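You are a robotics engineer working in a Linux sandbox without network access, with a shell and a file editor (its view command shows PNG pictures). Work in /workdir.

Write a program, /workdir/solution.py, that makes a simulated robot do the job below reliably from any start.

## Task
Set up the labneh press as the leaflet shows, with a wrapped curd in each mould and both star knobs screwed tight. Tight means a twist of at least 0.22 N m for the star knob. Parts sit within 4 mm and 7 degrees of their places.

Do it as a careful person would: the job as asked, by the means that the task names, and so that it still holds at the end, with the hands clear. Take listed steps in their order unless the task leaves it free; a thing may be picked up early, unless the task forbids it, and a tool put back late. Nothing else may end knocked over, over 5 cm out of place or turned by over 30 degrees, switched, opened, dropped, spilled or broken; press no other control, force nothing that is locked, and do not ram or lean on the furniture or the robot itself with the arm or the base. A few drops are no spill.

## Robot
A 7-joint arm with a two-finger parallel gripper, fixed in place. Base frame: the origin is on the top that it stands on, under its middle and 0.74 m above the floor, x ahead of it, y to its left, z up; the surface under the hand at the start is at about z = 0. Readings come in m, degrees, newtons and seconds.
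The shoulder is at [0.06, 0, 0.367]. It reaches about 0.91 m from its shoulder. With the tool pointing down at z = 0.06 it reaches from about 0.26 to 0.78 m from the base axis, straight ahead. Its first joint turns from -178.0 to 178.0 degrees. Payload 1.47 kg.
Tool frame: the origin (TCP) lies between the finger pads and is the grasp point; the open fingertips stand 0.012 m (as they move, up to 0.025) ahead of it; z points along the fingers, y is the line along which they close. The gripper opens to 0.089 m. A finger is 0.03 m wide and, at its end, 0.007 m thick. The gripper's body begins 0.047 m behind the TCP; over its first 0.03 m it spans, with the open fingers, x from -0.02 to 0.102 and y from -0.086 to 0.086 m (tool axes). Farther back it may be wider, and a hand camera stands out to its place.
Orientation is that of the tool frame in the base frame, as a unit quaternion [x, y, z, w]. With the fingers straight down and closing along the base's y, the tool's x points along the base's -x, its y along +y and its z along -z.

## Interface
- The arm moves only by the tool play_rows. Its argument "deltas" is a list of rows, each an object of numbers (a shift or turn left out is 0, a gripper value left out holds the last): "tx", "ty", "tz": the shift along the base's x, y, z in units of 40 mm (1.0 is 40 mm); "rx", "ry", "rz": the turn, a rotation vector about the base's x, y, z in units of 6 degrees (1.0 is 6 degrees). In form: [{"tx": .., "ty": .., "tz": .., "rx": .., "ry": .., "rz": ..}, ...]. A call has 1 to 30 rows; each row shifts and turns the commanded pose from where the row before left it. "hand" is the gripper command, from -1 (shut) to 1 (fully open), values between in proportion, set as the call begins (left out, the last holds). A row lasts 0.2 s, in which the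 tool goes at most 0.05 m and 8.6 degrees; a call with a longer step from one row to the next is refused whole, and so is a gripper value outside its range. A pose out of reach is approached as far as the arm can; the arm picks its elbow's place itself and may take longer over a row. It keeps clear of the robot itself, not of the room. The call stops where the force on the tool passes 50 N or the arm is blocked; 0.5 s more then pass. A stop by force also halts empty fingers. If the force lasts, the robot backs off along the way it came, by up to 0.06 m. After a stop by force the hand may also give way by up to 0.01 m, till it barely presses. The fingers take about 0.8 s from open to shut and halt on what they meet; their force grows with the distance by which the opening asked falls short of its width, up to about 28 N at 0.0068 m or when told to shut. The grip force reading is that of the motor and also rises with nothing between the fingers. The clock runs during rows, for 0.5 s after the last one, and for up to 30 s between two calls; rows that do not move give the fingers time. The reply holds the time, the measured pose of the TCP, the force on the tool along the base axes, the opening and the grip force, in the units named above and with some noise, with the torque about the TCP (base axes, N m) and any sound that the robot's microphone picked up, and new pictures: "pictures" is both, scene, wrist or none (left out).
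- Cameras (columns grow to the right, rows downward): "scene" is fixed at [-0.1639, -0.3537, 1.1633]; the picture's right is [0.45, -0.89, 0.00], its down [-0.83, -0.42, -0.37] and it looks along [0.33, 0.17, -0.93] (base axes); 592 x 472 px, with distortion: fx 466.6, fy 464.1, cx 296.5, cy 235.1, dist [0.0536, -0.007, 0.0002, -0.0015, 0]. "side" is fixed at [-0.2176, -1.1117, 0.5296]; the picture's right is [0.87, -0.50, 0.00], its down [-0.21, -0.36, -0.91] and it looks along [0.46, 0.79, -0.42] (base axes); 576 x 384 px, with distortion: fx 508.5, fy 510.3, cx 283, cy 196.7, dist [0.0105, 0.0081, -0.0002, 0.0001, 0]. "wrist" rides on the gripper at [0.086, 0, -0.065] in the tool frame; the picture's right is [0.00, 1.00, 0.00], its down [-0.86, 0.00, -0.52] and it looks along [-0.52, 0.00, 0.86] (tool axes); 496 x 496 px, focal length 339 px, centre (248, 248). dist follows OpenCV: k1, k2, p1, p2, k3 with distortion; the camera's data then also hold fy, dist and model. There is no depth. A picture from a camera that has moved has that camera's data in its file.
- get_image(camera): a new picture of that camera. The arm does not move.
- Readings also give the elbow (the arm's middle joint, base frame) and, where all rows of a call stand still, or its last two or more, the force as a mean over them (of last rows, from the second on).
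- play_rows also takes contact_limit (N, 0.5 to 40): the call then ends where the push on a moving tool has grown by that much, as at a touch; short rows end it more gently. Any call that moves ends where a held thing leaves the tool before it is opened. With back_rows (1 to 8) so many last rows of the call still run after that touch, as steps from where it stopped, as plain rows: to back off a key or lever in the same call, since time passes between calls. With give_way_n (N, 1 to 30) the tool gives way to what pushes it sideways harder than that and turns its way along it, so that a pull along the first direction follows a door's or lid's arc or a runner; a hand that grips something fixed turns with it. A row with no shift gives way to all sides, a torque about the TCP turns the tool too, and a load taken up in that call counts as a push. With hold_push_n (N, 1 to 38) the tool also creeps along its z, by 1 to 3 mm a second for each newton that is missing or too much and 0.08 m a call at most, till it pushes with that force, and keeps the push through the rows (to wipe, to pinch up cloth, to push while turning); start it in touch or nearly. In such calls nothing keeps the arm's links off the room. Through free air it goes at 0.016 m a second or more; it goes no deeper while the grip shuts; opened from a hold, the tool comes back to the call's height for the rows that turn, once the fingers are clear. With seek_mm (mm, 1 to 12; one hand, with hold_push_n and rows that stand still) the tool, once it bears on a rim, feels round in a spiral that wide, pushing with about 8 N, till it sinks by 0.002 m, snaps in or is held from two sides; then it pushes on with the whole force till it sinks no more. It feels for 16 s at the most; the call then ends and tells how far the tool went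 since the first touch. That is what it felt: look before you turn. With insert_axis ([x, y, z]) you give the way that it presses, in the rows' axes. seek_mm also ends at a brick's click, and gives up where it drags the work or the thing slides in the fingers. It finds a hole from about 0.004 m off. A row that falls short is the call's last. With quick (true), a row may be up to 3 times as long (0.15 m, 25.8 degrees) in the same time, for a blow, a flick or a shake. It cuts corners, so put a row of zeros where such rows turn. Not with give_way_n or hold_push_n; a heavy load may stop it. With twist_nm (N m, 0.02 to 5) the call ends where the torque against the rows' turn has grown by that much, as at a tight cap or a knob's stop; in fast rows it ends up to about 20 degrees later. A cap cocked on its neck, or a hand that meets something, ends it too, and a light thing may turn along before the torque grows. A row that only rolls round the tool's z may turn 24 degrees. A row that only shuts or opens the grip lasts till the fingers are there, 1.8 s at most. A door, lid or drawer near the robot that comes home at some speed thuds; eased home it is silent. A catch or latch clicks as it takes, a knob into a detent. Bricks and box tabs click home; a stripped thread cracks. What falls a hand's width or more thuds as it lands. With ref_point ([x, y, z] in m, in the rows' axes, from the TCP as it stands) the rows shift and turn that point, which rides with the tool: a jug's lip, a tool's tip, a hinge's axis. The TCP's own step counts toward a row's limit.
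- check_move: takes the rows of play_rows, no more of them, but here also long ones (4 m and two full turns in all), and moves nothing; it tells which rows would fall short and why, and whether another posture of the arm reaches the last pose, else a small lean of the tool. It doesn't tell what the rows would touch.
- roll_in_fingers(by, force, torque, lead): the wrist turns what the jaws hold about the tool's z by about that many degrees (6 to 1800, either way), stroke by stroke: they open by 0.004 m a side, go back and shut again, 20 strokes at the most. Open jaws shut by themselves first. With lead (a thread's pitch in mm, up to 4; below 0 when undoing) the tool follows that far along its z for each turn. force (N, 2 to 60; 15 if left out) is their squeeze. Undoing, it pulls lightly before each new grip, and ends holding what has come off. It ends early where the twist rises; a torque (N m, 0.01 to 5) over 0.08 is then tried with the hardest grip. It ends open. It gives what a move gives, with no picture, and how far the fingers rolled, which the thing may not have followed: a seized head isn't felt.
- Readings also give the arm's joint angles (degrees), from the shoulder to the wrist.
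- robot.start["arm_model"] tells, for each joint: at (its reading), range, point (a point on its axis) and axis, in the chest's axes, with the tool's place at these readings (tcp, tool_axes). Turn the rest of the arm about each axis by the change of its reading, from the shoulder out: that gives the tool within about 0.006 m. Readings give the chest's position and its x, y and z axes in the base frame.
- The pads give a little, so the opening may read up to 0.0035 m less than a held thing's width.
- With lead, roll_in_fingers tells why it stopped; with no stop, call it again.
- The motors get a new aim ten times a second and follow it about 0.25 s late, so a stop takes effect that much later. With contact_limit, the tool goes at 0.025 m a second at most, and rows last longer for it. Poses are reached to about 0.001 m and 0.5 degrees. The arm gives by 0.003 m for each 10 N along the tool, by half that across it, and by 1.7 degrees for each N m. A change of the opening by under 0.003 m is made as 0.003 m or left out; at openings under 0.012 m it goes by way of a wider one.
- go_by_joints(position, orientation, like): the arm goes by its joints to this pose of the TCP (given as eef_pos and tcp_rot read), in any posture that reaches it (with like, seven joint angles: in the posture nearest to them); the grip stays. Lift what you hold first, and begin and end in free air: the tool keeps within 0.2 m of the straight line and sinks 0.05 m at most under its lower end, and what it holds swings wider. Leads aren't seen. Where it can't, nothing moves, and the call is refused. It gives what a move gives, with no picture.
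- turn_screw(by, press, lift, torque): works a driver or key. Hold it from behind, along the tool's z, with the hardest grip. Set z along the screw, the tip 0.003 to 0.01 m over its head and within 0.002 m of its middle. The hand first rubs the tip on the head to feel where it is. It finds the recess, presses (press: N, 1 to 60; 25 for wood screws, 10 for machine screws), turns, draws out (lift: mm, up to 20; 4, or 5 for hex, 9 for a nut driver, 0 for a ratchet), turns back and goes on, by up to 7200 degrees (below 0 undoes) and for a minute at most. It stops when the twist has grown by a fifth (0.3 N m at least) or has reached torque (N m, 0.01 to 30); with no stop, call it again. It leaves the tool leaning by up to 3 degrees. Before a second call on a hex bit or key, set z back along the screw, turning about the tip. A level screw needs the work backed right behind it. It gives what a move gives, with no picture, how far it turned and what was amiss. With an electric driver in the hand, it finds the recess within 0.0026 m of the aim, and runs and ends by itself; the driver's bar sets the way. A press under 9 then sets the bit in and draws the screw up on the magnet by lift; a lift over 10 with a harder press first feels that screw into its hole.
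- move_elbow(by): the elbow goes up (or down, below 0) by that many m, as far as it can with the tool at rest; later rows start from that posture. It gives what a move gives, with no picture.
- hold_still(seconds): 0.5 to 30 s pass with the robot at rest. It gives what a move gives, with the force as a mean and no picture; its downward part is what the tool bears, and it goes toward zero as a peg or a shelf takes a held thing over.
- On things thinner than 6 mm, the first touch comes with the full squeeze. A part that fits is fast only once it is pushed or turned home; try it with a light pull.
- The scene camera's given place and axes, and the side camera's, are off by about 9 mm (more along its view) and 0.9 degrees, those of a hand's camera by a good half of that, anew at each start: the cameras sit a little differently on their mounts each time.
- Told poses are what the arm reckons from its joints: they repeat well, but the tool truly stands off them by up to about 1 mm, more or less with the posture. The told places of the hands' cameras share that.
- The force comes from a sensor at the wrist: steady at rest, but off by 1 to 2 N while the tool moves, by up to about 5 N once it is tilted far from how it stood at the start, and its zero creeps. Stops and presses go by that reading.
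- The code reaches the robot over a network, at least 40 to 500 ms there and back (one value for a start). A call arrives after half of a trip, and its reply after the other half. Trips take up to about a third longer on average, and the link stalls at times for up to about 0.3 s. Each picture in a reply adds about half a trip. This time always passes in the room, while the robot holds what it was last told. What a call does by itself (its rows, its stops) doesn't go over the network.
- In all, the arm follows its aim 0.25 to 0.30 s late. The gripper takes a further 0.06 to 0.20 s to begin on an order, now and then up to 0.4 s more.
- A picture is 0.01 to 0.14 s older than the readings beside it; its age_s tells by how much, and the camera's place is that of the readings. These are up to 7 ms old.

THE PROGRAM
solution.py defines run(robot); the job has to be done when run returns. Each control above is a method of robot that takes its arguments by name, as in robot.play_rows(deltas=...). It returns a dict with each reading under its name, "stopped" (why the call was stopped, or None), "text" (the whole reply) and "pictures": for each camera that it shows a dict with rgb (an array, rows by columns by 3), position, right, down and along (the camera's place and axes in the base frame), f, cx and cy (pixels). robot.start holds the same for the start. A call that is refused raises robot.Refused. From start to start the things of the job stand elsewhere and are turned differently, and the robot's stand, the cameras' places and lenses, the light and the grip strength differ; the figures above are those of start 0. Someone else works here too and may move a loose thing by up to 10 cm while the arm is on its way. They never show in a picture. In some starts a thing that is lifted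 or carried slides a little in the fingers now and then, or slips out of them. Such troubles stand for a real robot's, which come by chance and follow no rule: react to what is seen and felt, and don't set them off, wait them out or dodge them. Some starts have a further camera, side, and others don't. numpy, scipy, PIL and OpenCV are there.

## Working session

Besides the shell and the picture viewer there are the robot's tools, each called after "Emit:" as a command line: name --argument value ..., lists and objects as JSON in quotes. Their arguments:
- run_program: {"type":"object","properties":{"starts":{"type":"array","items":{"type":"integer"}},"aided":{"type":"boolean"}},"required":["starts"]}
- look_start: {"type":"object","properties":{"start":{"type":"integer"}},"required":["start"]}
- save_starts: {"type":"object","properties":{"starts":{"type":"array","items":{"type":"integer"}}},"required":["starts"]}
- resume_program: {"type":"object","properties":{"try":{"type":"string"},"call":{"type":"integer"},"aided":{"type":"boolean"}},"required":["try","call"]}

Start 0 reads:
clock: 0.0
eef_pos: [0.4598, -0.0577, 0.2878]
tcp_rot: [-0.001, 1.0, 0.0, 0.0]
force: [0.0, 0.0, 0.0]
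torque: [0.0, 0.0, 0.0]
finger_gap: 0.0888
grip_force: 0.0
joint angles: [-96.3, -52.8, 72.3, 130.2, 50.8, 78.1, 131.6]
elbow: [0.134, 0.217, 0.557]
chest position: [-0.0, -0.0002, 0.367]
chest axes: [[1.0, 0.0, 0.0], [0.0, 1.0, 0.0], [0.0, 0.0, 1.0]]
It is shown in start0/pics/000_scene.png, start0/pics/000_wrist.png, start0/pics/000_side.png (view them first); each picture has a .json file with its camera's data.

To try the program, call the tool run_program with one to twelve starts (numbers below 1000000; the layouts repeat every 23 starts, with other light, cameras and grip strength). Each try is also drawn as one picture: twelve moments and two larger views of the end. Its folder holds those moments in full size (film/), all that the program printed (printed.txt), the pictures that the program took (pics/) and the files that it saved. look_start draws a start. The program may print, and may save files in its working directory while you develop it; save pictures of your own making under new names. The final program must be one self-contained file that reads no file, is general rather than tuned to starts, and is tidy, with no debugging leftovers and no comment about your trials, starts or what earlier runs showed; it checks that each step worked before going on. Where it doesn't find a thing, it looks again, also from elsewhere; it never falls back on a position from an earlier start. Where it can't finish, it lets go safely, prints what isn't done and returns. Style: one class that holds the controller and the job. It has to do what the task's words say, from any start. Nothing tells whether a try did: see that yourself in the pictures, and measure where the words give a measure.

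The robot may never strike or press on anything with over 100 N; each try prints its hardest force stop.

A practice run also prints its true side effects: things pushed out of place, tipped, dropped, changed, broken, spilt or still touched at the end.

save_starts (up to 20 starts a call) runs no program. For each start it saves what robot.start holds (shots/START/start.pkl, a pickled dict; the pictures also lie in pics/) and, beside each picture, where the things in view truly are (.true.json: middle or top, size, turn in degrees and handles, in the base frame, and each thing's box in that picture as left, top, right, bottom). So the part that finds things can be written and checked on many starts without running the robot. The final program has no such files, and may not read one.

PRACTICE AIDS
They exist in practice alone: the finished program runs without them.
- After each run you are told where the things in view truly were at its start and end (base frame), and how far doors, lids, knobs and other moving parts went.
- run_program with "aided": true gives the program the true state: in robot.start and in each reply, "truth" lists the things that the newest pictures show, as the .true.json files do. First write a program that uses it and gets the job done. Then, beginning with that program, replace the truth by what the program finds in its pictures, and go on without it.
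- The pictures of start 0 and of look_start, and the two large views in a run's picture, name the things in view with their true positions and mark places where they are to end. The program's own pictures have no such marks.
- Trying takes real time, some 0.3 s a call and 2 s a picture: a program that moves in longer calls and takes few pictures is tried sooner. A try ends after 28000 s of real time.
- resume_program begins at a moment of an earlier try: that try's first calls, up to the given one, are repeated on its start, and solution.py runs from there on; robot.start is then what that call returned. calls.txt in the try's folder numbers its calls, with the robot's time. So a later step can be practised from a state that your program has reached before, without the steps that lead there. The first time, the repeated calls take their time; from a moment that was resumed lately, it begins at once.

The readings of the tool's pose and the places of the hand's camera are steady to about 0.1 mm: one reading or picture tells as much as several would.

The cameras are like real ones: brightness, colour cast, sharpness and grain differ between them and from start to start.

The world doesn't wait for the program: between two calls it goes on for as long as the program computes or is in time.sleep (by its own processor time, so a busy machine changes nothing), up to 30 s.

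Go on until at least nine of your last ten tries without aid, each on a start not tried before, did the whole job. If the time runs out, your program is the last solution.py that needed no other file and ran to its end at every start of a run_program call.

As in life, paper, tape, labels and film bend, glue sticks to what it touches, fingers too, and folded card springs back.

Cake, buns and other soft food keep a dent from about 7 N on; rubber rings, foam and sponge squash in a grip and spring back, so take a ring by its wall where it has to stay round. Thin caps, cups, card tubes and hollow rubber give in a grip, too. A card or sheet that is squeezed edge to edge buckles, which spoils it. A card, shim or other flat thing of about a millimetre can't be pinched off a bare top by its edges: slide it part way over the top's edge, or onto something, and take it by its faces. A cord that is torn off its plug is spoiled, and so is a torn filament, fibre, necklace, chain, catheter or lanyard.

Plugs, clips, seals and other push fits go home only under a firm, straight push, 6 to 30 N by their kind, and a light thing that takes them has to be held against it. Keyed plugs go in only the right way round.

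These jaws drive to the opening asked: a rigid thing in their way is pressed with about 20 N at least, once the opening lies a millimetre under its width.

```bash
cd /workdir; ls -laR . | head -50; cat start0/pics/*.json; nproc; free -g; python3 -c "import cv2, scipy, numpy; print(cv2.__version__, scipy.__version__, numpy.__version__)"; pip list 2>/dev/null
```

```text
.:
total 16
drwxr-xr-x  4 agent agent 4096 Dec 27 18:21 .
drwxr-xr-x 22 root  root  4096 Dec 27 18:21 ..
drwxr-xr-x  2 agent agent 4096 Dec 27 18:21 pics
drwxr-xr-x  3 agent agent 4096 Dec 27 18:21 start0

./pics:
total 8
drwxr-xr-x 2 agent agent 4096 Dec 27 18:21 .
drwxr-xr-x 4 agent agent 4096 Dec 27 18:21 ..

./start0:
total 12
drwxr-xr-x 3 agent agent 4096 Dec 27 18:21 .
drwxr-xr-x 4 agent agent 4096 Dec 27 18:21 ..
drwxr-xr-x 2 agent agent 4096 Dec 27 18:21 pics

./start0/pics:
total 1092
drwxr-xr-x 2 agent agent   4096 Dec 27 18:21 .
drwxr-xr-x 3 agent agent   4096 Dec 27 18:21 ..
-rw-r--r-- 1 agent agent    277 Jan  1  1970 000_scene.json
-rw-r--r-- 1 agent agent 390863 Jan  1  1970 000_scene.png
-rw-r--r-- 1 agent agent    278 Jan  1  1970 000_side.json
-rw-r--r-- 1 agent agent 351692 Jan  1  1970 000_side.png
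-rw-r--r-- 1 agent agent    194 Jan  1  1970 000_wrist.json
-rw-r--r-- 1 agent agent 348947 Jan  1  1970 000_wrist.png
{"position": [-0.1639, -0.3537, 1.1633], "right": [0.4519, -0.8921, 0.0], "down": [-0.8287, -0.4198, -0.3701], "along": [0.3301, 0.1672, -0.929], "f": 466.6, "cx": 296.5, "cy": 235.1, "fy": 464.1, "dist": [0.0536, -0.007, 0.0002, -0.0015, 0], "model": "radial", "age_s": 0.045}{"position": [-0.2176, -1.1117, 0.5296], "right": [0.8655, -0.5009, 0.0], "down": [-0.2087, -0.3605, -0.9091], "along": [0.4554, 0.7868, -0.4166], "f": 508.5, "cx": 283.0, "cy": 196.7, "fy": 510.3, "dist": [0.0105, 0.0081, -0.0002, 0.0001, 0], "model": "radial", "age_s": 0.018}{"position": [0.3748, -0.0577, 0.3518], "right": [-0.0027, 1.0, -0.0012], "down": [0.856, 0.003, 0.5171], "along": [0.5171, 0.0003, -0.856], "f": 338.7, "cx": 248.0, "cy": 248.0, "age_s": 0.043}2
               total        used        free      shared  buff/cache   available
Mem:               3           0           3           0           0           3
Swap:              0           0           0
4.12.0 1.16.1 2.3.5
```

View /workdir/start0/pics/000_scene.png

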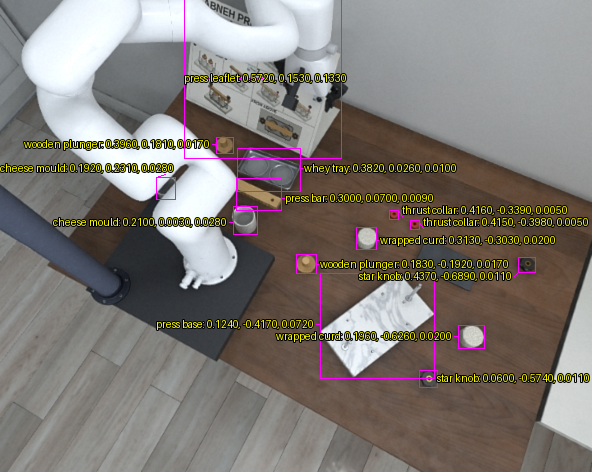

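View /workdir/start0/pics/000_wrist.png

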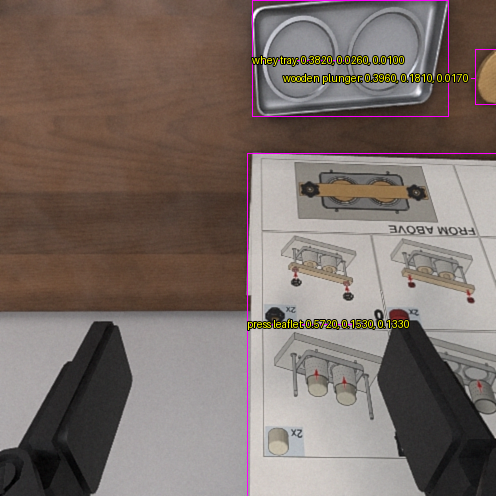

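View /workdir/start0/pics/000_side.png

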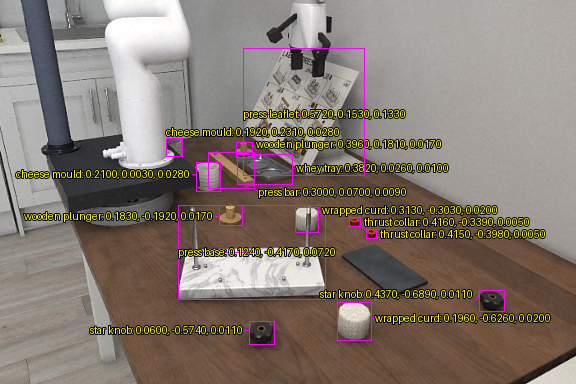

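Emit:
save_starts --starts '[0,1,2,3,4,5,6,7,8,9,10,11,12,13,14,15,16,17,18,19]'

```text
shots/0: start.pkl, pics/000_scene.true.json, pics/000_wrist.true.json, pics/000_side.true.json
shots/1: start.pkl, pics/000_scene.true.json, pics/000_wrist.true.json, pics/000_side.true.json
shots/2: start.pkl, pics/000_scene.true.json, pics/000_wrist.true.json, pics/000_side.true.json
shots/3: start.pkl, pics/000_scene.true.json, pics/000_wrist.true.json, pics/000_side.true.json
shots/4: start.pkl, pics/000_scene.true.json, pics/000_wrist.true.json, pics/000_side.true.json
shots/5: start.pkl, pics/000_scene.true.json, pics/000_wrist.true.json, pics/000_side.true.json
shots/6: start.pkl, pics/000_scene.true.json, pics/000_wrist.true.json, pics/000_side.true.json
shots/7: start.pkl, pics/000_scene.true.json, pics/000_wrist.true.json, pics/000_side.true.json
shots/8: start.pkl, pics/000_scene.true.json, pics/000_wrist.true.json, pics/000_side.true.json
shots/9: start.pkl, pics/000_scene.true.json, pics/000_wrist.true.json, pics/000_side.true.json
shots/10: start.pkl, pics/000_scene.true.json, pics/000_wrist.true.json, pics/000_side.true.json
shots/11: start.pkl, pics/000_scene.true.json, pics/000_wrist.true.json, pics/000_side.true.json
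shots/12: start.pkl, pics/000_scene.true.json, pics/000_wrist.true.json, pics/000_side.true.json
shots/13: start.pkl, pics/000_scene.true.json, pics/000_wrist.true.json, pics/000_side.true.json
shots/14: start.pkl, pics/000_scene.true.json, pics/000_wrist.true.json, pics/000_side.true.json
shots/15: start.pkl, pics/000_scene.true.json, pics/000_wrist.true.json, pics/000_side.true.json
shots/16: start.pkl, pics/000_scene.true.json, pics/000_wrist.true.json, pics/000_side.true.json
shots/17: start.pkl, pics/000_scene.true.json, pics/000_wrist.true.json, pics/000_side.true.json
shots/18: start.pkl, pics/000_scene.true.json, pics/000_wrist.true.json, pics/000_side.true.json
shots/19: start.pkl, pics/000_scene.true.json, pics/000_wrist.true.json, pics/000_side.true.json
```

```bash
cd /workdir; ls -R shots | head -40; cat shots/0/pics/*.true.json | head -150
```

```text
shots:
0
1
10
11
12
13
14
15
16
17
18
19
2
3
4
5
6
7
8
9

shots/0:
pics
start.pkl

shots/0/pics:
000_scene.json
000_scene.png
000_scene.true.json
000_side.json
000_side.png
000_side.true.json
000_wrist.json
000_wrist.png
000_wrist.true.json

shots/1:
pics
start.pkl
{"time_s": 0.0, "things": [{"name": "press base", "centre": [0.124, -0.417, 0.072], "size": [0.25, 0.13, 0.145], "yaw": -26.0, "tilt": 0, "foot_top_z": [0.0, 0.145], "box": [320, 273, 434, 378]}, {"name": "whey tray", "centre": [0.382, 0.026, 0.01], "size": [0.16, 0.085, 0.02], "yaw": 95.0, "tilt": 0, "foot_top_z": [0.0, 0.02], "box": [237, 148, 300, 191]}, {"name": "press bar", "centre": [0.3, 0.07, 0.009], "size": [0.24, 0.03, 0.018], "yaw": -90.0, "tilt": 0, "foot_top_z": [0.0, 0.018], "box": [236, 178, 281, 210]}, {"name": "cheese mould", "centre": [0.192, 0.231, 0.028], "size": [0.058, 0.058, 0.056], "yaw": 39.0, "tilt": 0, "foot_top_z": [0.0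, 0.056], "box": [156, 177, 175, 199]}, {"name": "wrapped curd", "centre": [0.196, -0.626, 0.02], "size": [0.049, 0.049, 0.04], "yaw": 66.0, "tilt": 0, "foot_top_z": [0.0, 0.04], "box": [458, 325, 484, 348]}, {"name": "wooden plunger", "centre": [0.183, -0.192, 0.017], "size": [0.05, 0.05, 0.034], "yaw": 58.0, "tilt": 0, "foot_top_z": [0.0, 0.034], "box": [296, 254, 316, 273]}, {"name": "thrust collar", "centre": [0.416, -0.339, 0.005], "size": [0.022, 0.022, 0.01], "yaw": 146.0, "tilt": 0, "foot_top_z": [0.0, 0.01], "box": [389, 210, 398, 219]}, {"name": "cheese mould", "centre": [0.21, 0.003, 0.028], "size": [0.058, 0.058, 0.056], "yaw": -119.0, "tilt": 0, "foot_top_z": [0.0, 0.056], "box": [233, 206, 257, 234]}, {"name": "wrapped curd", "centre": [0.313, -0.303, 0.02], "size": [0.049, 0.049, 0.04], "yaw": -175.0, "tilt": 0, "foot_top_z": [0.0, 0.04], "box": [356, 227, 376, 249]}, {"name": "wooden plunger", "centre": [0.396, 0.181, 0.017], "size": [0.05, 0.05, 0.034], "yaw": 67.0, "tilt": 0, "foot_top_z": [0.0, 0.034], "box": [216, 137, 233, 153]}, {"name": "thrust collar", "centre": [0.415, -0.398, 0.005], "size": [0.022, 0.022, 0.01], "yaw": -118.0, "tilt": 0, "foot_top_z": [0.0, 0.01], "box": [410, 220, 419, 229]}, {"name": "star knob", "centre": [0.06, -0.574, 0.011], "size": [0.036, 0.036, 0.022], "yaw": 77.0, "tilt": 0, "foot_top_z": [0.0, 0.022], "box": [419, 370, 437, 387]}, {"name": "star knob", "centre": [0.437, -0.689, 0.011], "size": [0.036, 0.036, 0.022], "yaw": -144.0, "tilt": 0, "foot_top_z": [0.0, 0.022], "box": [518, 257, 535, 272]}, {"name": "press leaflet", "centre": [0.572, 0.153, 0.133], "size": [0.42, 0.193, 0.265], "yaw": -92.0, "tilt": 0, "foot_top_z": [0.0, 0.265], "box": [184, -4, 341, 158]}]}{"time_s": 0.0, "things": [{"name": "press base", "centre":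 [0.124, -0.417, 0.072], "size": [0.25, 0.13, 0.145], "yaw": -26.0, "tilt": 0, "foot_top_z": [0.0, 0.145], "box": [178, 205, 325, 299]}, {"name": "whey tray", "centre": [0.382, 0.026, 0.01], "size": [0.16, 0.085, 0.02], "yaw": 95.0, "tilt": 0, "foot_top_z": [0.0, 0.02], "box": [237, 154, 292, 184]}, {"name": "press bar", "centre": [0.3, 0.07, 0.009], "size": [0.24, 0.03, 0.018], "yaw": -90.0, "tilt": 0, "foot_top_z": [0.0, 0.018], "box": [208, 152, 254, 188]}, {"name": "cheese mould", "centre": [0.192, 0.231, 0.028], "size": [0.058, 0.058, 0.056], "yaw": 39.0, "tilt": 0, "foot_top_z": [0.0, 0.056], "box": [166, 138, 182, 156]}, {"name": "wrapped curd", "centre": [0.196, -0.626, 0.02], "size": [0.049, 0.049, 0.04], "yaw": 66.0, "tilt": 0, "foot_top_z": [0.0, 0.04], "box": [337, 302, 371, 340]}, {"name": "wooden plunger", "centre": [0.183, -0.192, 0.017], "size": [0.05, 0.05, 0.034], "yaw": 58.0, "tilt": 0, "foot_top_z": [0.0, 0.034], "box": [219, 205, 242, 225]}, {"name": "thrust collar", "centre": [0.416, -0.339, 0.005], "size": [0.022, 0.022, 0.01], "yaw": 146.0, "tilt": 0, "foot_top_z": [0.0, 0.01], "box": [349, 217, 360, 226]}, {"name": "cheese mould", "centre": [0.21, 0.003, 0.028], "size": [0.058, 0.058, 0.056], "yaw": -119.0, "tilt": 0, "foot_top_z": [0.0, 0.056], "box": [196, 162, 220, 191]}, {"name": "wrapped curd", "centre": [0.313, -0.303, 0.02], "size": [0.049, 0.049, 0.04], "yaw": -175.0, "tilt": 0, "foot_top_z": [0.0, 0.04], "box": [295, 207, 318, 232]}, {"name": "wooden plunger", "centre": [0.396, 0.181, 0.017], "size": [0.05, 0.05, 0.034], "yaw": 67.0, "tilt": 0, "foot_top_z": [0.0, 0.034], "box": [236, 142, 252, 157]}, {"name": "thrust collar", "centre": [0.415, -0.398, 0.005], "size": [0.022, 0.022, 0.01], "yaw": -118.0, "tilt": 0, "foot_top_z": [0.0, 0.01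], "box": [366, 229, 376, 238]}, {"name": "star knob", "centre": [0.06, -0.574, 0.011], "size": [0.036, 0.036, 0.022], "yaw": 77.0, "tilt": 0, "foot_top_z": [0.0, 0.022], "box": [249, 321, 274, 344]}, {"name": "star knob", "centre": [0.437, -0.689, 0.011], "size": [0.036, 0.036, 0.022], "yaw": -144.0, "tilt": 0, "foot_top_z": [0.0, 0.022], "box": [479, 290, 504, 311]}, {"name": "press leaflet", "centre": [0.572, 0.153, 0.133], "size": [0.42, 0.193, 0.265], "yaw": -92.0, "tilt": 0, "foot_top_z": [0.0, 0.265], "box": [243, 48, 364, 175]}]}{"time_s": 0.0, "things": [{"name": "press base", "centre": [0.124, -0.417, 0.072], "size": [0.25, 0.13, 0.145], "yaw": -26.0, "tilt": 0, "foot_top_z": [0.0, 0.145]}, {"name": "whey tray", "centre": [0.382, 0.026, 0.01], "size": [0.16, 0.085, 0.02], "yaw": 95.0, "tilt": 0, "foot_top_z": [0.0, 0.02], "box": [252, 0, 448, 116]}, {"name": "press bar", "centre": [0.3, 0.07, 0.009], "size": [0.24, 0.03, 0.018], "yaw": -90.0, "tilt": 0, "foot_top_z": [0.0, 0.018]}, {"name": "cheese mould", "centre": [0.192, 0.231, 0.028], "size": [0.058, 0.058, 0.056], "yaw": 39.0, "tilt": 0, "foot_top_z": [0.0, 0.056]}, {"name": "wrapped curd", "centre": [0.196, -0.626, 0.02], "size": [0.049, 0.049, 0.04], "yaw": 66.0, "tilt": 0, "foot_top_z": [0.0, 0.04]}, {"name": "wooden plunger", "centre": [0.183, -0.192, 0.017], "size": [0.05, 0.05, 0.034], "yaw": 58.0, "tilt": 0, "foot_top_z": [0.0, 0.034]}, {"name": "thrust collar", "centre": [0.416, -0.339, 0.005], "size": [0.022, 0.022, 0.01], "yaw": 146.0, "tilt": 0, "foot_top_z": [0.0, 0.01]}, {"name": "cheese mould", "centre": [0.21, 0.003, 0.028], "size": [0.058, 0.058, 0.056], "yaw": -119.0, "tilt": 0, "foot_top_z": [0.0, 0.056]}, {"name": "wrapped curd", "centre": [0.313, -0.303, 0.02], "size": [0.049, 0.049, 0.04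], "yaw": -175.0, "tilt": 0, "foot_top_z": [0.0, 0.04]}, {"name": "wooden plunger", "centre": [0.396, 0.181, 0.017], "size": [0.05, 0.05, 0.034], "yaw": 67.0, "tilt": 0, "foot_top_z": [0.0, 0.034], "box": [475, 49, 496, 104]}, {"name": "thrust collar", "centre": [0.415, -0.398, 0.005], "size": [0.022, 0.022, 0.01], "yaw": -118.0, "tilt": 0, "foot_top_z": [0.0, 0.01]}, {"name": "star knob", "centre": [0.06, -0.574, 0.011], "size": [0.036, 0.036, 0.022], "yaw": 77.0, "tilt": 0, "foot_top_z": [0.0, 0.022]}, {"name": "star knob", "centre": [0.437, -0.689, 0.011], "size": [0.036, 0.036, 0.022], "yaw": -144.0, "tilt": 0, "foot_top_z": [0.0, 0.022]}, {"name": "press leaflet", "centre": [0.572, 0.153, 0.133], "size": [0.42, 0.193, 0.265], "yaw": -92.0, "tilt": 0, "foot_top_z": [0.0, 0.265], "box": [247, 153, 496, 496]}]}
```

Emit:
save_starts --starts '[20,21,22,23,24,25,26,27,28,29,30,31,32,33,34,35,36,37,38,39]'

```text
shots/20: start.pkl, pics/000_scene.true.json, pics/000_wrist.true.json, pics/000_side.true.json
shots/21: start.pkl, pics/000_scene.true.json, pics/000_wrist.true.json, pics/000_side.true.json
shots/22: start.pkl, pics/000_scene.true.json, pics/000_wrist.true.json, pics/000_side.true.json
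shots/23: start.pkl, pics/000_scene.true.json, pics/000_wrist.true.json, pics/000_side.true.json
shots/24: start.pkl, pics/000_scene.true.json, pics/000_wrist.true.json, pics/000_side.true.json
shots/25: start.pkl, pics/000_scene.true.json, pics/000_wrist.true.json, pics/000_side.true.json
shots/26: start.pkl, pics/000_scene.true.json, pics/000_wrist.true.json, pics/000_side.true.json
shots/27: start.pkl, pics/000_scene.true.json, pics/000_wrist.true.json, pics/000_side.true.json
shots/28: start.pkl, pics/000_scene.true.json, pics/000_wrist.true.json, pics/000_side.true.json
shots/29: start.pkl, pics/000_scene.true.json, pics/000_wrist.true.json, pics/000_side.true.json
shots/30: start.pkl, pics/000_scene.true.json, pics/000_wrist.true.json, pics/000_side.true.json
shots/31: start.pkl, pics/000_scene.true.json, pics/000_wrist.true.json, pics/000_side.true.json
shots/32: start.pkl, pics/000_scene.true.json, pics/000_wrist.true.json, pics/000_side.true.json
shots/33: start.pkl, pics/000_scene.true.json, pics/000_wrist.true.json, pics/000_side.true.json
shots/34: start.pkl, pics/000_scene.true.json, pics/000_wrist.true.json, pics/000_side.true.json
shots/35: start.pkl, pics/000_scene.true.json, pics/000_wrist.true.json, pics/000_side.true.json
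shots/36: start.pkl, pics/000_scene.true.json, pics/000_wrist.true.json, pics/000_side.true.json
shots/37: start.pkl, pics/000_scene.true.json, pics/000_wrist.true.json, pics/000_side.true.json
shots/38: start.pkl, pics/000_scene.true.json, pics/000_wrist.true.json, pics/000_side.true.json
shots/39: start.pkl, pics/000_scene.true.json, pics/000_wrist.true.json, pics/000_side.true.json
```

```bash
cd /workdir; cat > mont.py <<'E'
import cv2,sys,numpy as np
def mont(files,out,cols=3,scale=1.0,labels=None):
    ims=[cv2.imread(f) if isinstance(f,str) else f for f in files]
    ims=[cv2.resize(i,None,fx=scale,fy=scale,interpolation=cv2.INTER_CUBIC if scale>1 else cv2.INTER_AREA) for i in ims]
    h=max(i.shape[0] for i in ims);w=max(i.shape[1] for i in ims)
    rows=(len(ims)+cols-1)//cols
    M=np.zeros((rows*h,cols*w,3),np.uint8)
    for k,i in enumerate(ims):
        r,c=divmod(k,cols);M[r*h:r*h+i.shape[0],c*w:c*w+i.shape[1]]=i
        l=labels[k] if labels else (files[k][-28:] if isinstance(files[k],str) else str(k))
        cv2.putText(M,l,(c*w+3,r*h+14),0,0.45,(0,255,255),1)
    cv2.imwrite(out,M)
if __name__=='__main__':
    mont(sys.argv[4:],sys.argv[1],int(sys.argv[2]),float(sys.argv[3]))
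E
python3 mont.py /tmp/m1.png 3 1 $(for i in 0 1 2 3 4 5 6 7 8; do echo shots/$i/pics/000_scene.png; done)
python3 - <<'E'
import pickle
d=pickle.load(open('shots/0/start.pkl','rb'))
for k,v in d.items():
    if k=='pictures':
        for c,p in v.items(): print(c,{a:(b if a!='rgb' else b.shape) for a,b in p.items()})
    else: print(k,v)
E
```

```text
stopped None
text clock: 0.0
eef_pos: [0.4598, -0.0577, 0.2878]
tcp_rot: [-0.001, 1.0, 0.0, 0.0]
force: [0.0, 0.0, 0.0]
torque: [0.0, 0.0, 0.0]
finger_gap: 0.0888
grip_force: 0.0
joint angles: [-96.3, -52.8, 72.3, 130.2, 50.8, 78.1, 131.6]
elbow: [0.134, 0.217, 0.557]
chest position: [-0.0, -0.0002, 0.367]
chest axes: [[1.0, 0.0, 0.0], [0.0, 1.0, 0.0], [0.0, 0.0, 1.0]]
clock 0.0
eef_pos [0.4598, -0.0577, 0.2878]
tcp_rot [-0.001, 1.0, 0.0, 0.0]
force [0.0, 0.0, 0.0]
torque [0.0, 0.0, 0.0]
finger_gap 0.0888
grip_force 0.0
joint angles [-96.3, -52.8, 72.3, 130.2, 50.8, 78.1, 131.6]
elbow [0.134, 0.217, 0.557]
chest position [-0.0, -0.0002, 0.367]
chest axes [[1.0, 0.0, 0.0], [0.0, 1.0, 0.0], [0.0, 0.0, 1.0]]
scene {'position': array([-0.1639, -0.3537,  1.1633]), 'right': array([ 0.4519, -0.8921,  0.    ]), 'down': array([-0.8287, -0.4198, -0.3701]), 'along': array([ 0.3301,  0.1672, -0.929 ]), 'f': 466.6, 'cx': 296.5, 'cy': 235.1, 'fy': 464.1, 'dist': array([ 0.0536, -0.007 ,  0.0002, -0.0015,  0.    ]), 'model': 'radial', 'age_s': 0.045, 'rgb': (472, 592, 3)}
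wrist {'position': array([ 0.3748, -0.0577,  0.3518]), 'right': array([-0.0027,  1.    , -0.0012]), 'down': array([0.856 , 0.003 , 0.5171]), 'along': array([ 5.171e-01,  3.000e-04, -8.560e-01]), 'f': 338.7, 'cx': 248.0, 'cy': 248.0, 'age_s': 0.043, 'rgb': (496, 496, 3)}
side {'position': array([-0.2176, -1.1117,  0.5296]), 'right': array([ 0.8655, -0.5009,  0.    ]), 'down': array([-0.2087, -0.3605, -0.9091]), 'along': array([ 0.4554,  0.7868, -0.4166]), 'f': 508.5, 'cx': 283.0, 'cy': 196.7, 'fy': 510.3, 'dist': array([ 0.0105,  0.0081, -0.0002,  0.0001,  0.    ]), 'model': 'radial', 'age_s': 0.018, 'rgb': (384, 576, 3)}
arm_model {'at': [-96.28, -52.75, 72.3, 130.2, 50.8, 78.1, 131.63], 'range': [[-175.0, 175.0], [-116.0, 118.0], [-175.0, 175.0], [-3.0, 181.0], [-175.0, 175.0], [-95.0, 178.0], [-175.0, 175.0]], 'point': [[0.06, 0.0, 0.0], [0.06, 0.0, 0.0], [0.0855, 0.2318, 0.1774], [0.1342, 0.2168, 0.1901], [0.4089, -0.0008, 0.1675], [0.4089, -0.0008, 0.1675], [0.4596, -0.0575, 0.0706]], 'axis': [[0.0, 0.0, 1.0], [0.994, -0.1094, 0.0], [0.0871, 0.7913, 0.6052], [0.3652, 0.5399, -0.7584], [0.6518, -0.73, -0.2058], [0.7459, 0.666, 0.0], [0.0003, -0.0003, -1.0]], 'slides': [False, False, False, False, False, False, False], 'tcp': [0.4596, -0.0575, -0.0792], 'tool_axes': [[-1.0, -0.0023, -0.0003], [-0.0023, 1.0, -0.0003], [0.0003, -0.0003, -1.0]]}
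```

View /tmp/m1.png

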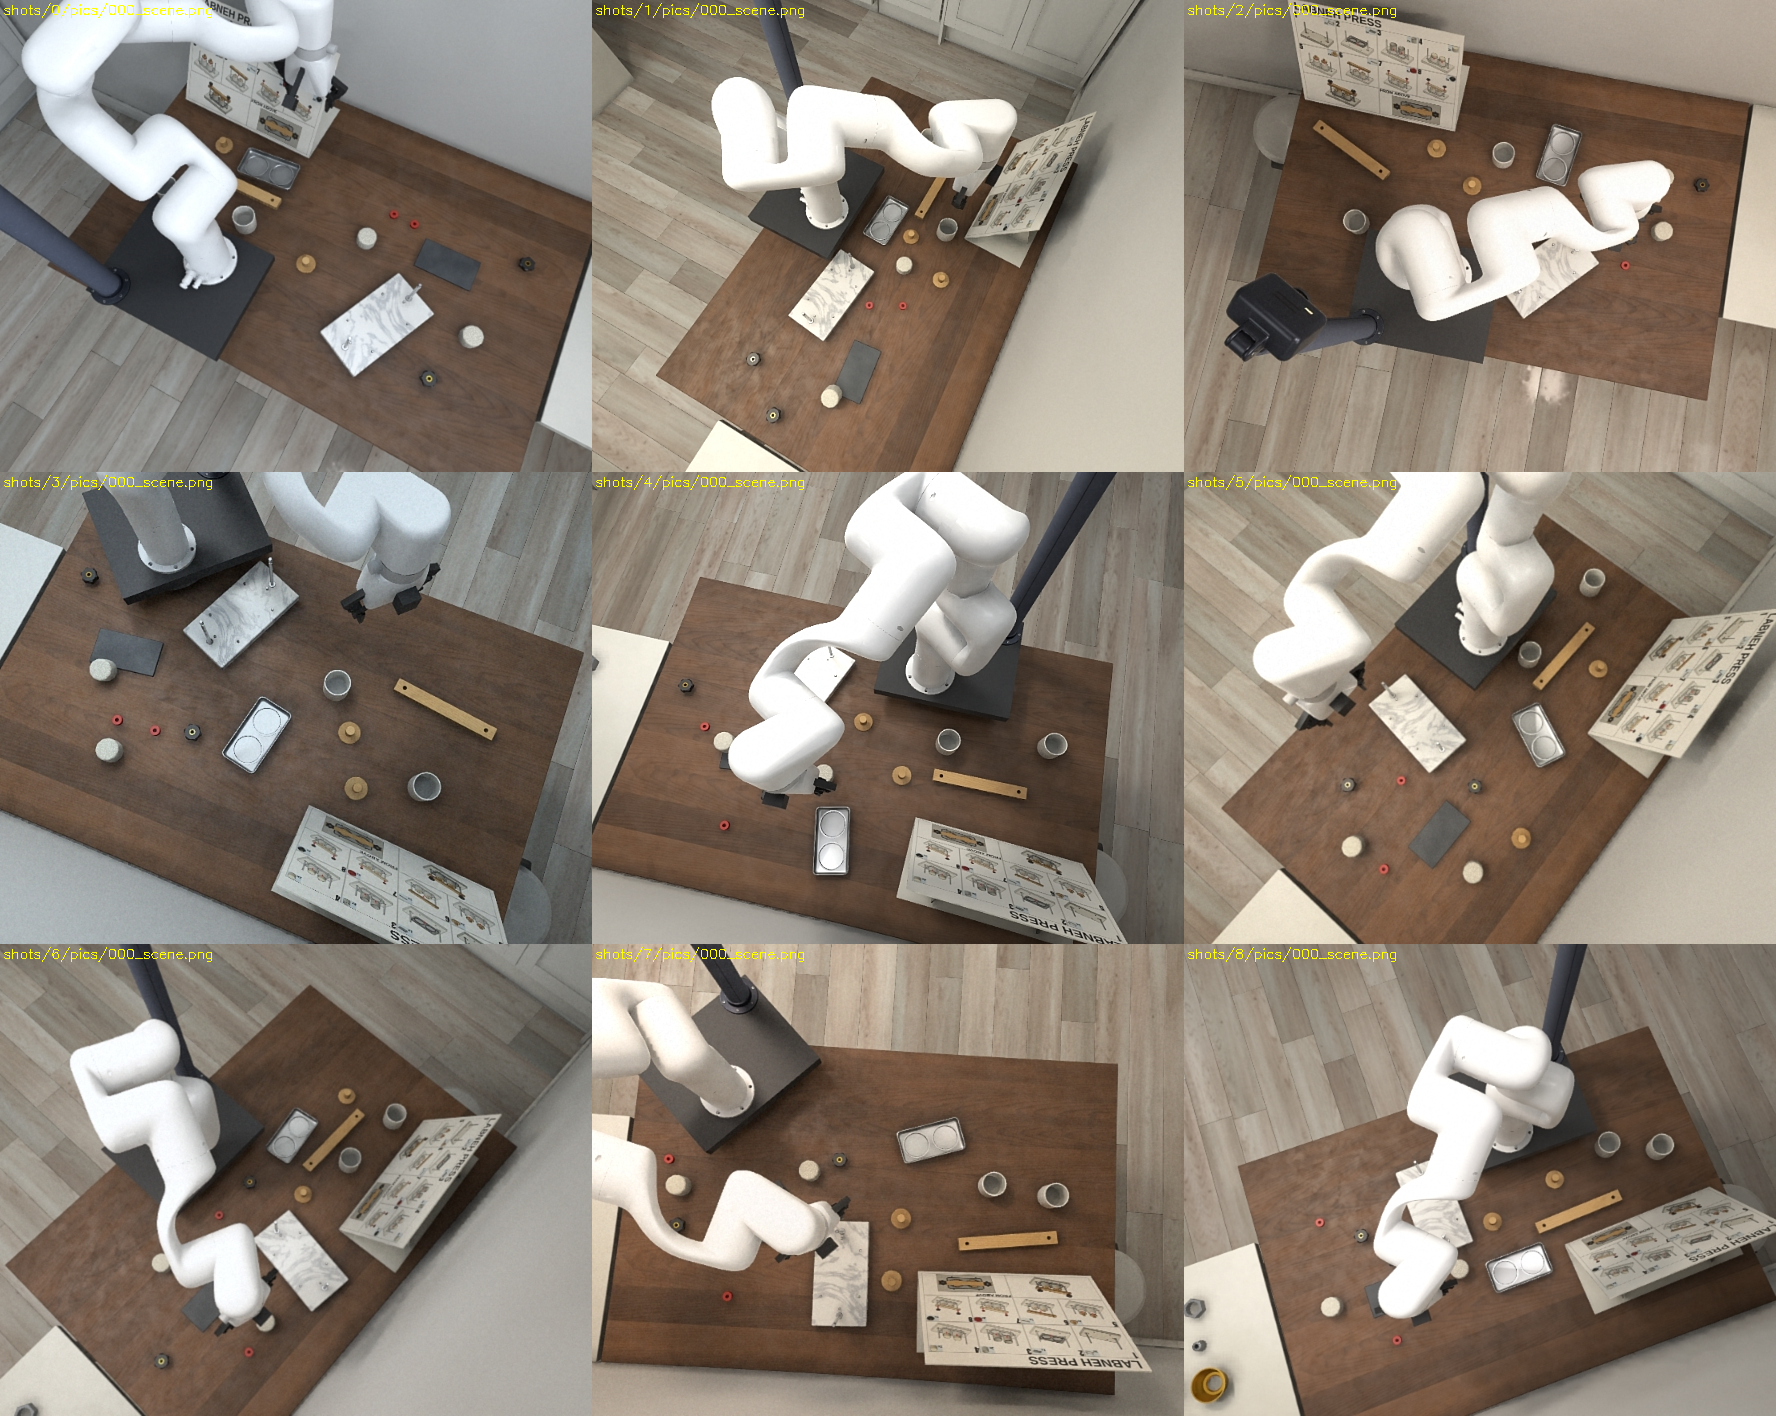

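```bash
cd /workdir; python3 mont.py /tmp/m2.png 4 0.85 $(for i in 9 10 11 12 13 14 15 16 17 18 19 20 21 22 23 24; do echo shots/$i/pics/000_scene.png; done)
cat > lay.py <<'E'
import json,pickle,numpy as np,cv2
from mont import mont
ims=[]
for s in range(24):
    t=json.load(open(f'shots/{s}/pics/000_scene.true.json'))['things']
    d=pickle.load(open(f'shots/{s}/start.pkl','rb'))
    im=np.full((400,400,3),255,np.uint8);k=220
    P=lambda x,y:(int(200-y*k),int(260-x*k))
    cv2.circle(im,P(0.06,0),int(.26*k),(200,200,200));cv2.circle(im,P(0.06,0),int(.72*k),(200,200,200));cv2.circle(im,P(0.06,0),int(.06*k),(0,0,0))
    for o in t:
        c=o['centre'];sz=o['size'];a=np.radians(o['yaw'])
        col={'press base':(100,100,100),'whey tray':(255,100,0),'press bar':(0,160,255),'cheese mould':(200,0,200),'wrapped curd':(0,200,0),'wooden plunger':(0,160,255),'thrust collar':(0,0,255),'star knob':(0,0,0),'press leaflet':(200,200,0)}.get(o['name'],(0,0,0))
        if sz[0]==sz[1]: cv2.circle(im,P(*c[:2]),int(sz[0]/2*k+.5),col,-1)
        else:
            R=np.array([[np.cos(a),-np.sin(a)],[np.sin(a),np.cos(a)]])
            pts=[P(*(np.array(c[:2])+R@np.array([i*sz[0]/2,j*sz[1]/2]))) for i,j in((1,1),(1,-1),(-1,-1),(-1,1))]
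            cv2.polylines(im,[np.array(pts)],True,col,2)
    e=d['eef_pos'];cv2.drawMarker(im,P(*e[:2]),(0,0,255))
    ims.append(im)
mont(ims,'/tmp/lay.png',6,0.8)
for s in range(40):
    t=json.load(open(f'shots/{s}/pics/000_scene.true.json'))['things']
    d=pickle.load(open(f'shots/{s}/start.pkl','rb'))
    b=t[0]
    r=[np.hypot(o['centre'][0]-.06,o['centre'][1]) for o in t[:-1]]
    print(s,len(t),b['centre'],b['yaw'],b['foot_top_z'],'r %.2f %.2f'%(min(r),max(r)),d['eef_pos'],d['joint angles'],list(d['pictures']), d['pictures']['wrist']['f'],d['pictures']['scene']['rgb'].shape)
print({(o['name'],tuple(o['size']),o['tilt']) for s in range(40) for o in json.load(open(f'shots/{s}/pics/000_scene.true.json'))['things']})
E
python3 lay.py
```

```text
0 14 [0.124, -0.417, 0.072] -26.0 [0.0, 0.145] r 0.15 0.79 [0.4598, -0.0577, 0.2878] [-96.3, -52.8, 72.3, 130.2, 50.8, 78.1, 131.6] ['scene', 'wrist', 'side'] 338.7 (472, 592, 3)
1 14 [0.187, -0.199, 0.072] -96.0 [0.0, 0.145] r 0.18 0.57 [0.4085, 0.1376, 0.3234] [75.3, -27.7, -47.7, 134.9, -22.1, 66.2, -139.6] ['scene', 'wrist', 'side'] 338.7 (472, 592, 3)
2 14 [0.126, -0.252, 0.072] -43.0 [0.0, 0.145] r 0.26 0.72 [0.2681, -0.3431, 0.29] [-62.9, -10.6, 4.0, 134.6, 0.9, 55.9, 120.5] ['scene', 'wrist', 'side'] 338.7 (472, 592, 3)
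3 13 [0.231, 0.098, 0.072] -68.0 [0.0, 0.145] r 0.20 0.76 [0.4339, 0.3127, 0.3124] [32.9, 4.1, 7.2, 114.7, -0.6, 61.2, -139.7] ['scene', 'wrist', 'side'] 338.7 (472, 592, 3)
4 14 [0.134, -0.311, 0.072] 159.0 [0.0, 0.145] r 0.18 0.65 [0.4272, -0.2087, 0.3209] [-38.7, -8.5, 8.7, 127.2, 1.4, 61.3, 149.0] ['scene', 'wrist', 'side'] 338.7 (472, 592, 3)
5 14 [0.066, -0.285, 0.072] 172.0 [0.0, 0.145] r 0.13 0.64 [-0.0088, -0.3635, 0.3094] [-107.0, -18.1, 5.9, 138.3, 2.1, 59.8, 77.5] ['scene', 'wrist', 'side'] 338.7 (472, 592, 3)
6 14 [0.451, 0.022, 0.072] -8.0 [0.0, 0.145] r 0.15 0.60 [0.4577, -0.1509, 0.3125] [-54.0, -8.8, 31.9, 127.5, 5.3, 60.1, 154.9] ['scene', 'wrist', 'side'] 338.7 (472, 592, 3)
7 14 [0.554, -0.086, 0.072] -42.0 [0.0, 0.145] r 0.22 0.81 [0.4616, -0.033, 0.2606] [79.9, -41.8, -76.0, 133.8, -44.9, 66.4, -150.0] ['scene', 'wrist', 'side'] 338.7 (472, 592, 3)
8 14 [0.171, -0.251, 0.072] 2.0 [0.0, 0.145] r 0.17 0.64 [0.3937, -0.3284, 0.2833] [-41.6, 2.5, -3.0, 121.6, 0.1, 56.0, 135.3] ['scene', 'wrist', 'side'] 338.7 (472, 592, 3)
9 14 [0.244, 0.15, 0.072] -63.0 [0.0, 0.145] r 0.15 0.81 [0.4438, -0.1325, 0.3005] [-106.7, -51.1, 71.1, 128.7, 48.5, 78.6, 122.0] ['scene', 'wrist', 'side'] 338.7 (472, 592, 3)
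10 14 [0.115, -0.225, 0.072] 13.0 [0.0, 0.145] r 0.18 0.63 [0.3135, -0.1888, 0.3019] [-52.5, -30.0, 14.5, 148.2, 8.2, 61.3, 136.1] ['scene', 'wrist', 'side'] 338.7 (472, 592, 3)
11 13 [0.365, 0.118, 0.072] 82.0 [0.0, 0.145] r 0.12 0.69 [0.2375, 0.3157, 0.3402] [52.7, -21.5, 7.2, 135.9, 2.8, 65.4, -121.8] ['scene', 'wrist', 'side'] 338.7 (472, 592, 3)
12 14 [0.088, -0.424, 0.072] 114.0 [0.0, 0.145] r 0.14 0.72 [0.1324, -0.3366, 0.3306] [-84.4, -24.7, 5.9, 140.1, 2.7, 64.5, 99.8] ['scene', 'wrist', 'side'] 338.7 (472, 592, 3)
13 15 [0.151, -0.272, 0.072] -28.0 [0.0, 0.145] r 0.24 0.70 [0.4625, 0.0177, 0.2951] [72.7, -26.4, -64.3, 132.5, -26.9, 62.4, -155.8] ['scene', 'wrist', 'side'] 338.7 (472, 592, 3)
14 15 [0.51, -0.153, 0.072] 59.0 [0.0, 0.145] r 0.15 0.74 [0.4625, -0.0083, 0.2641] [82.4, -40.1, -75.2, 133.7, -43.2, 65.9, -147.7] ['scene', 'wrist', 'side'] 338.7 (472, 592, 3)
15 14 [0.216, -0.418, 0.072] -89.0 [0.0, 0.145] r 0.20 0.81 [0.272, -0.3067, 0.2897] [-61.3, -16.2, 5.7, 140.0, 2.0, 56.1, 123.0] ['scene', 'wrist', 'side'] 338.7 (472, 592, 3)
16 14 [0.107, -0.191, 0.072] 2.0 [0.0, 0.145] r 0.20 0.56 [0.4015, 0.0411, 0.3442] [80.2, -53.0, -54.8, 135.1, -41.1, 84.2, -135.2] ['scene', 'wrist', 'side'] 338.7 (472, 592, 3)
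17 14 [0.123, -0.283, 0.072] 97.0 [0.0, 0.145] r 0.18 0.64 [0.456, -0.0808, 0.3069] [-100.2, -54.1, 69.9, 128.1, 50.2, 81.8, 128.0] ['scene', 'wrist', 'side'] 338.7 (472, 592, 3)
18 14 [0.102, -0.393, 0.072] 73.0 [0.0, 0.145] r 0.22 0.78 [0.2318, -0.425, 0.3536] [-69.9, -3.1, 1.9, 116.0, 0.0, 67.0, 111.8] ['scene', 'wrist', 'side'] 338.7 (472, 592, 3)
19 14 [0.445, -0.13, 0.072] -12.0 [0.0, 0.145] r 0.20 0.58 [0.3948, -0.2827, 0.3069] [-44.7, -4.7, 4.4, 125.6, 0.4, 59.0, 139.4] ['scene', 'wrist', 'side'] 338.7 (472, 592, 3)
20 14 [0.143, -0.31, 0.072] 89.0 [0.0, 0.145] r 0.14 0.77 [0.2215, -0.3769, 0.3439] [-72.9, -12.0, 5.6, 126.8, 1.3, 65.1, 112.1] ['scene', 'wrist', 'side'] 338.7 (472, 592, 3)
21 14 [0.075, -0.336, 0.072] -3.0 [0.0, 0.145] r 0.11 0.82 [0.2725, -0.2453, 0.2552] [-53.3, -23.1, 4.2, 152.0, 2.1, 51.1, 129.2] ['scene', 'wrist', 'side'] 338.7 (472, 592, 3)
22 14 [0.198, -0.416, 0.072] -98.0 [0.0, 0.145] r 0.15 0.78 [0.1801, -0.345, 0.3329] [-77.1, -20.4, 5.7, 136.3, 2.2, 64.1, 107.2] ['scene', 'wrist', 'side'] 338.7 (472, 592, 3)
23 14 [0.124, -0.417, 0.072] -26.0 [0.0, 0.145] r 0.15 0.79 [0.0557, -0.5167, 0.2475] [-85.0, 13.9, -5.8, 113.3, 1.7, 52.9, 88.2] ['scene', 'wrist', 'side'] 338.7 (472, 592, 3)
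24 14 [0.187, -0.199, 0.072] -96.0 [0.0, 0.145] r 0.18 0.57 [0.4147, -0.2041, 0.3183] [-38.2, -10.9, 7.9, 130.0, 1.6, 60.9, 148.8] ['scene', 'wrist', 'side'] 338.7 (472, 592, 3)
25 14 [0.126, -0.252, 0.072] -43.0 [0.0, 0.145] r 0.26 0.72 [0.0406, -0.3831, 0.2853] [-97.9, -13.6, 4.8, 138.4, 1.4, 55.2, 85.9] ['scene', 'wrist', 'side'] 338.7 (472, 592, 3)
26 14 [0.231, 0.098, 0.072] -68.0 [0.0, 0.145] r 0.20 0.76 [0.4576, 0.0704, 0.2823] [87.6, -32.2, -70.5, 132.9, -34.3, 63.5, -142.9] ['scene', 'wrist', 'side'] 338.7 (472, 592, 3)
27 14 [0.134, -0.311, 0.072] 159.0 [0.0, 0.145] r 0.18 0.65 [0.0977, -0.4131, 0.2954] [-88.5, -8.3, 3.6, 131.4, 0.6, 56.9, 94.7] ['scene', 'wrist', 'side'] 338.7 (472, 592, 3)
28 14 [0.066, -0.285, 0.072] 172.0 [0.0, 0.145] r 0.13 0.64 [0.2765, -0.2247, 0.2481] [-52.2, -25.3, 6.1, 154.9, 3.4, 50.3, 131.1] ['scene', 'wrist', 'side'] 338.7 (472, 592, 3)
29 14 [0.451, 0.022, 0.072] -8.0 [0.0, 0.145] r 0.15 0.60 [0.2724, 0.3616, 0.2499] [53.4, -3.6, 6.1, 134.6, 0.5, 49.0, -120.8] ['scene', 'wrist', 'side'] 338.7 (472, 592, 3)
30 14 [0.554, -0.086, 0.072] -42.0 [0.0, 0.145] r 0.22 0.81 [0.3985, -0.1389, 0.3526] [-28.3, -21.1, 5.3, 133.6, 2.1, 67.5, 155.8] ['scene', 'wrist', 'side'] 338.7 (472, 592, 3)
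31 14 [0.171, -0.251, 0.072] 2.0 [0.0, 0.145] r 0.17 0.64 [0.3364, -0.3851, 0.3244] [-53.8, 1.1, -0.6, 116.1, 0.0, 62.8, 125.6] ['scene', 'wrist', 'side'] 338.7 (472, 592, 3)
32 14 [0.244, 0.15, 0.072] -63.0 [0.0, 0.145] r 0.15 0.81 [0.493, -0.2068, 0.2615] [-18.7, 6.2, -6.9, 120.9, 0.9, 52.9, 154.0] ['scene', 'wrist', 'side'] 338.7 (472, 592, 3)
33 14 [0.115, -0.225, 0.072] 13.0 [0.0, 0.145] r 0.18 0.63 [0.1383, -0.376, 0.3134] [-83.6, -15.5, 5.0, 135.2, 1.5, 60.3, 100.4] ['scene', 'wrist', 'side'] 338.7 (472, 592, 3)
34 14 [0.365, 0.118, 0.072] 82.0 [0.0, 0.145] r 0.12 0.69 [0.4607, -0.0522, 0.2929] [-95.0, -51.8, 71.6, 129.9, 49.8, 78.0, 133.3] ['scene', 'wrist', 'side'] 338.7 (472, 592, 3)
35 14 [0.088, -0.424, 0.072] 114.0 [0.0, 0.145] r 0.14 0.72 [0.2677, -0.27, 0.2624] [-56.5, -20.4, 4.0, 148.5, 1.8, 51.9, 126.1] ['scene', 'wrist', 'side'] 338.7 (472, 592, 3)
36 14 [0.151, -0.272, 0.072] -28.0 [0.0, 0.145] r 0.24 0.70 [0.3932, -0.3393, 0.3232] [-43.5, 1.4, -2.0, 116.0, 0.1, 62.6, 134.5] ['scene', 'wrist', 'side'] 338.7 (472, 592, 3)
37 14 [0.51, -0.153, 0.072] 59.0 [0.0, 0.145] r 0.15 0.74 [0.4918, -0.1834, 0.2755] [-14.3, 3.1, -8.9, 122.3, 0.7, 54.4, 156.5] ['scene', 'wrist', 'side'] 338.7 (472, 592, 3)
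38 14 [0.216, -0.418, 0.072] -89.0 [0.0, 0.145] r 0.20 0.81 [0.1115, -0.4985, 0.2917] [-81.2, 7.8, -3.0, 113.4, 0.5, 58.8, 95.5] ['scene', 'wrist', 'side'] 338.7 (472, 592, 3)
39 14 [0.107, -0.191, 0.072] 2.0 [0.0, 0.145] r 0.20 0.56 [0.3876, 0.137, 0.2614] [71.7, -25.3, -47.3, 145.2, -22.6, 54.7, -139.2] ['scene', 'wrist', 'side'] 338.7 (472, 592, 3)
{('whey tray', (0.16, 0.085, 0.02), 0), ('wrapped curd', (0.049, 0.049, 0.04), 22), ('press leaflet', (0.42, 0.193, 0.265), 0), ('wrapped curd', (0.049, 0.049, 0.04), 15), ('cheese mould', (0.058, 0.058, 0.056), 0), ('press base', (0.25, 0.13, 0.145), 0), ('slate board', (0.15, 0.085, 0.008), 0), ('press bar', (0.24, 0.03, 0.018), 0), ('wooden plunger', (0.05, 0.05, 0.034), 0), ('wrapped curd', (0.049, 0.049, 0.04), 13), ('thrust collar', (0.022, 0.022, 0.01), 0), ('wrapped curd', (0.049, 0.049, 0.04), 0), ('star knob', (0.036, 0.036, 0.022), 0)}
```

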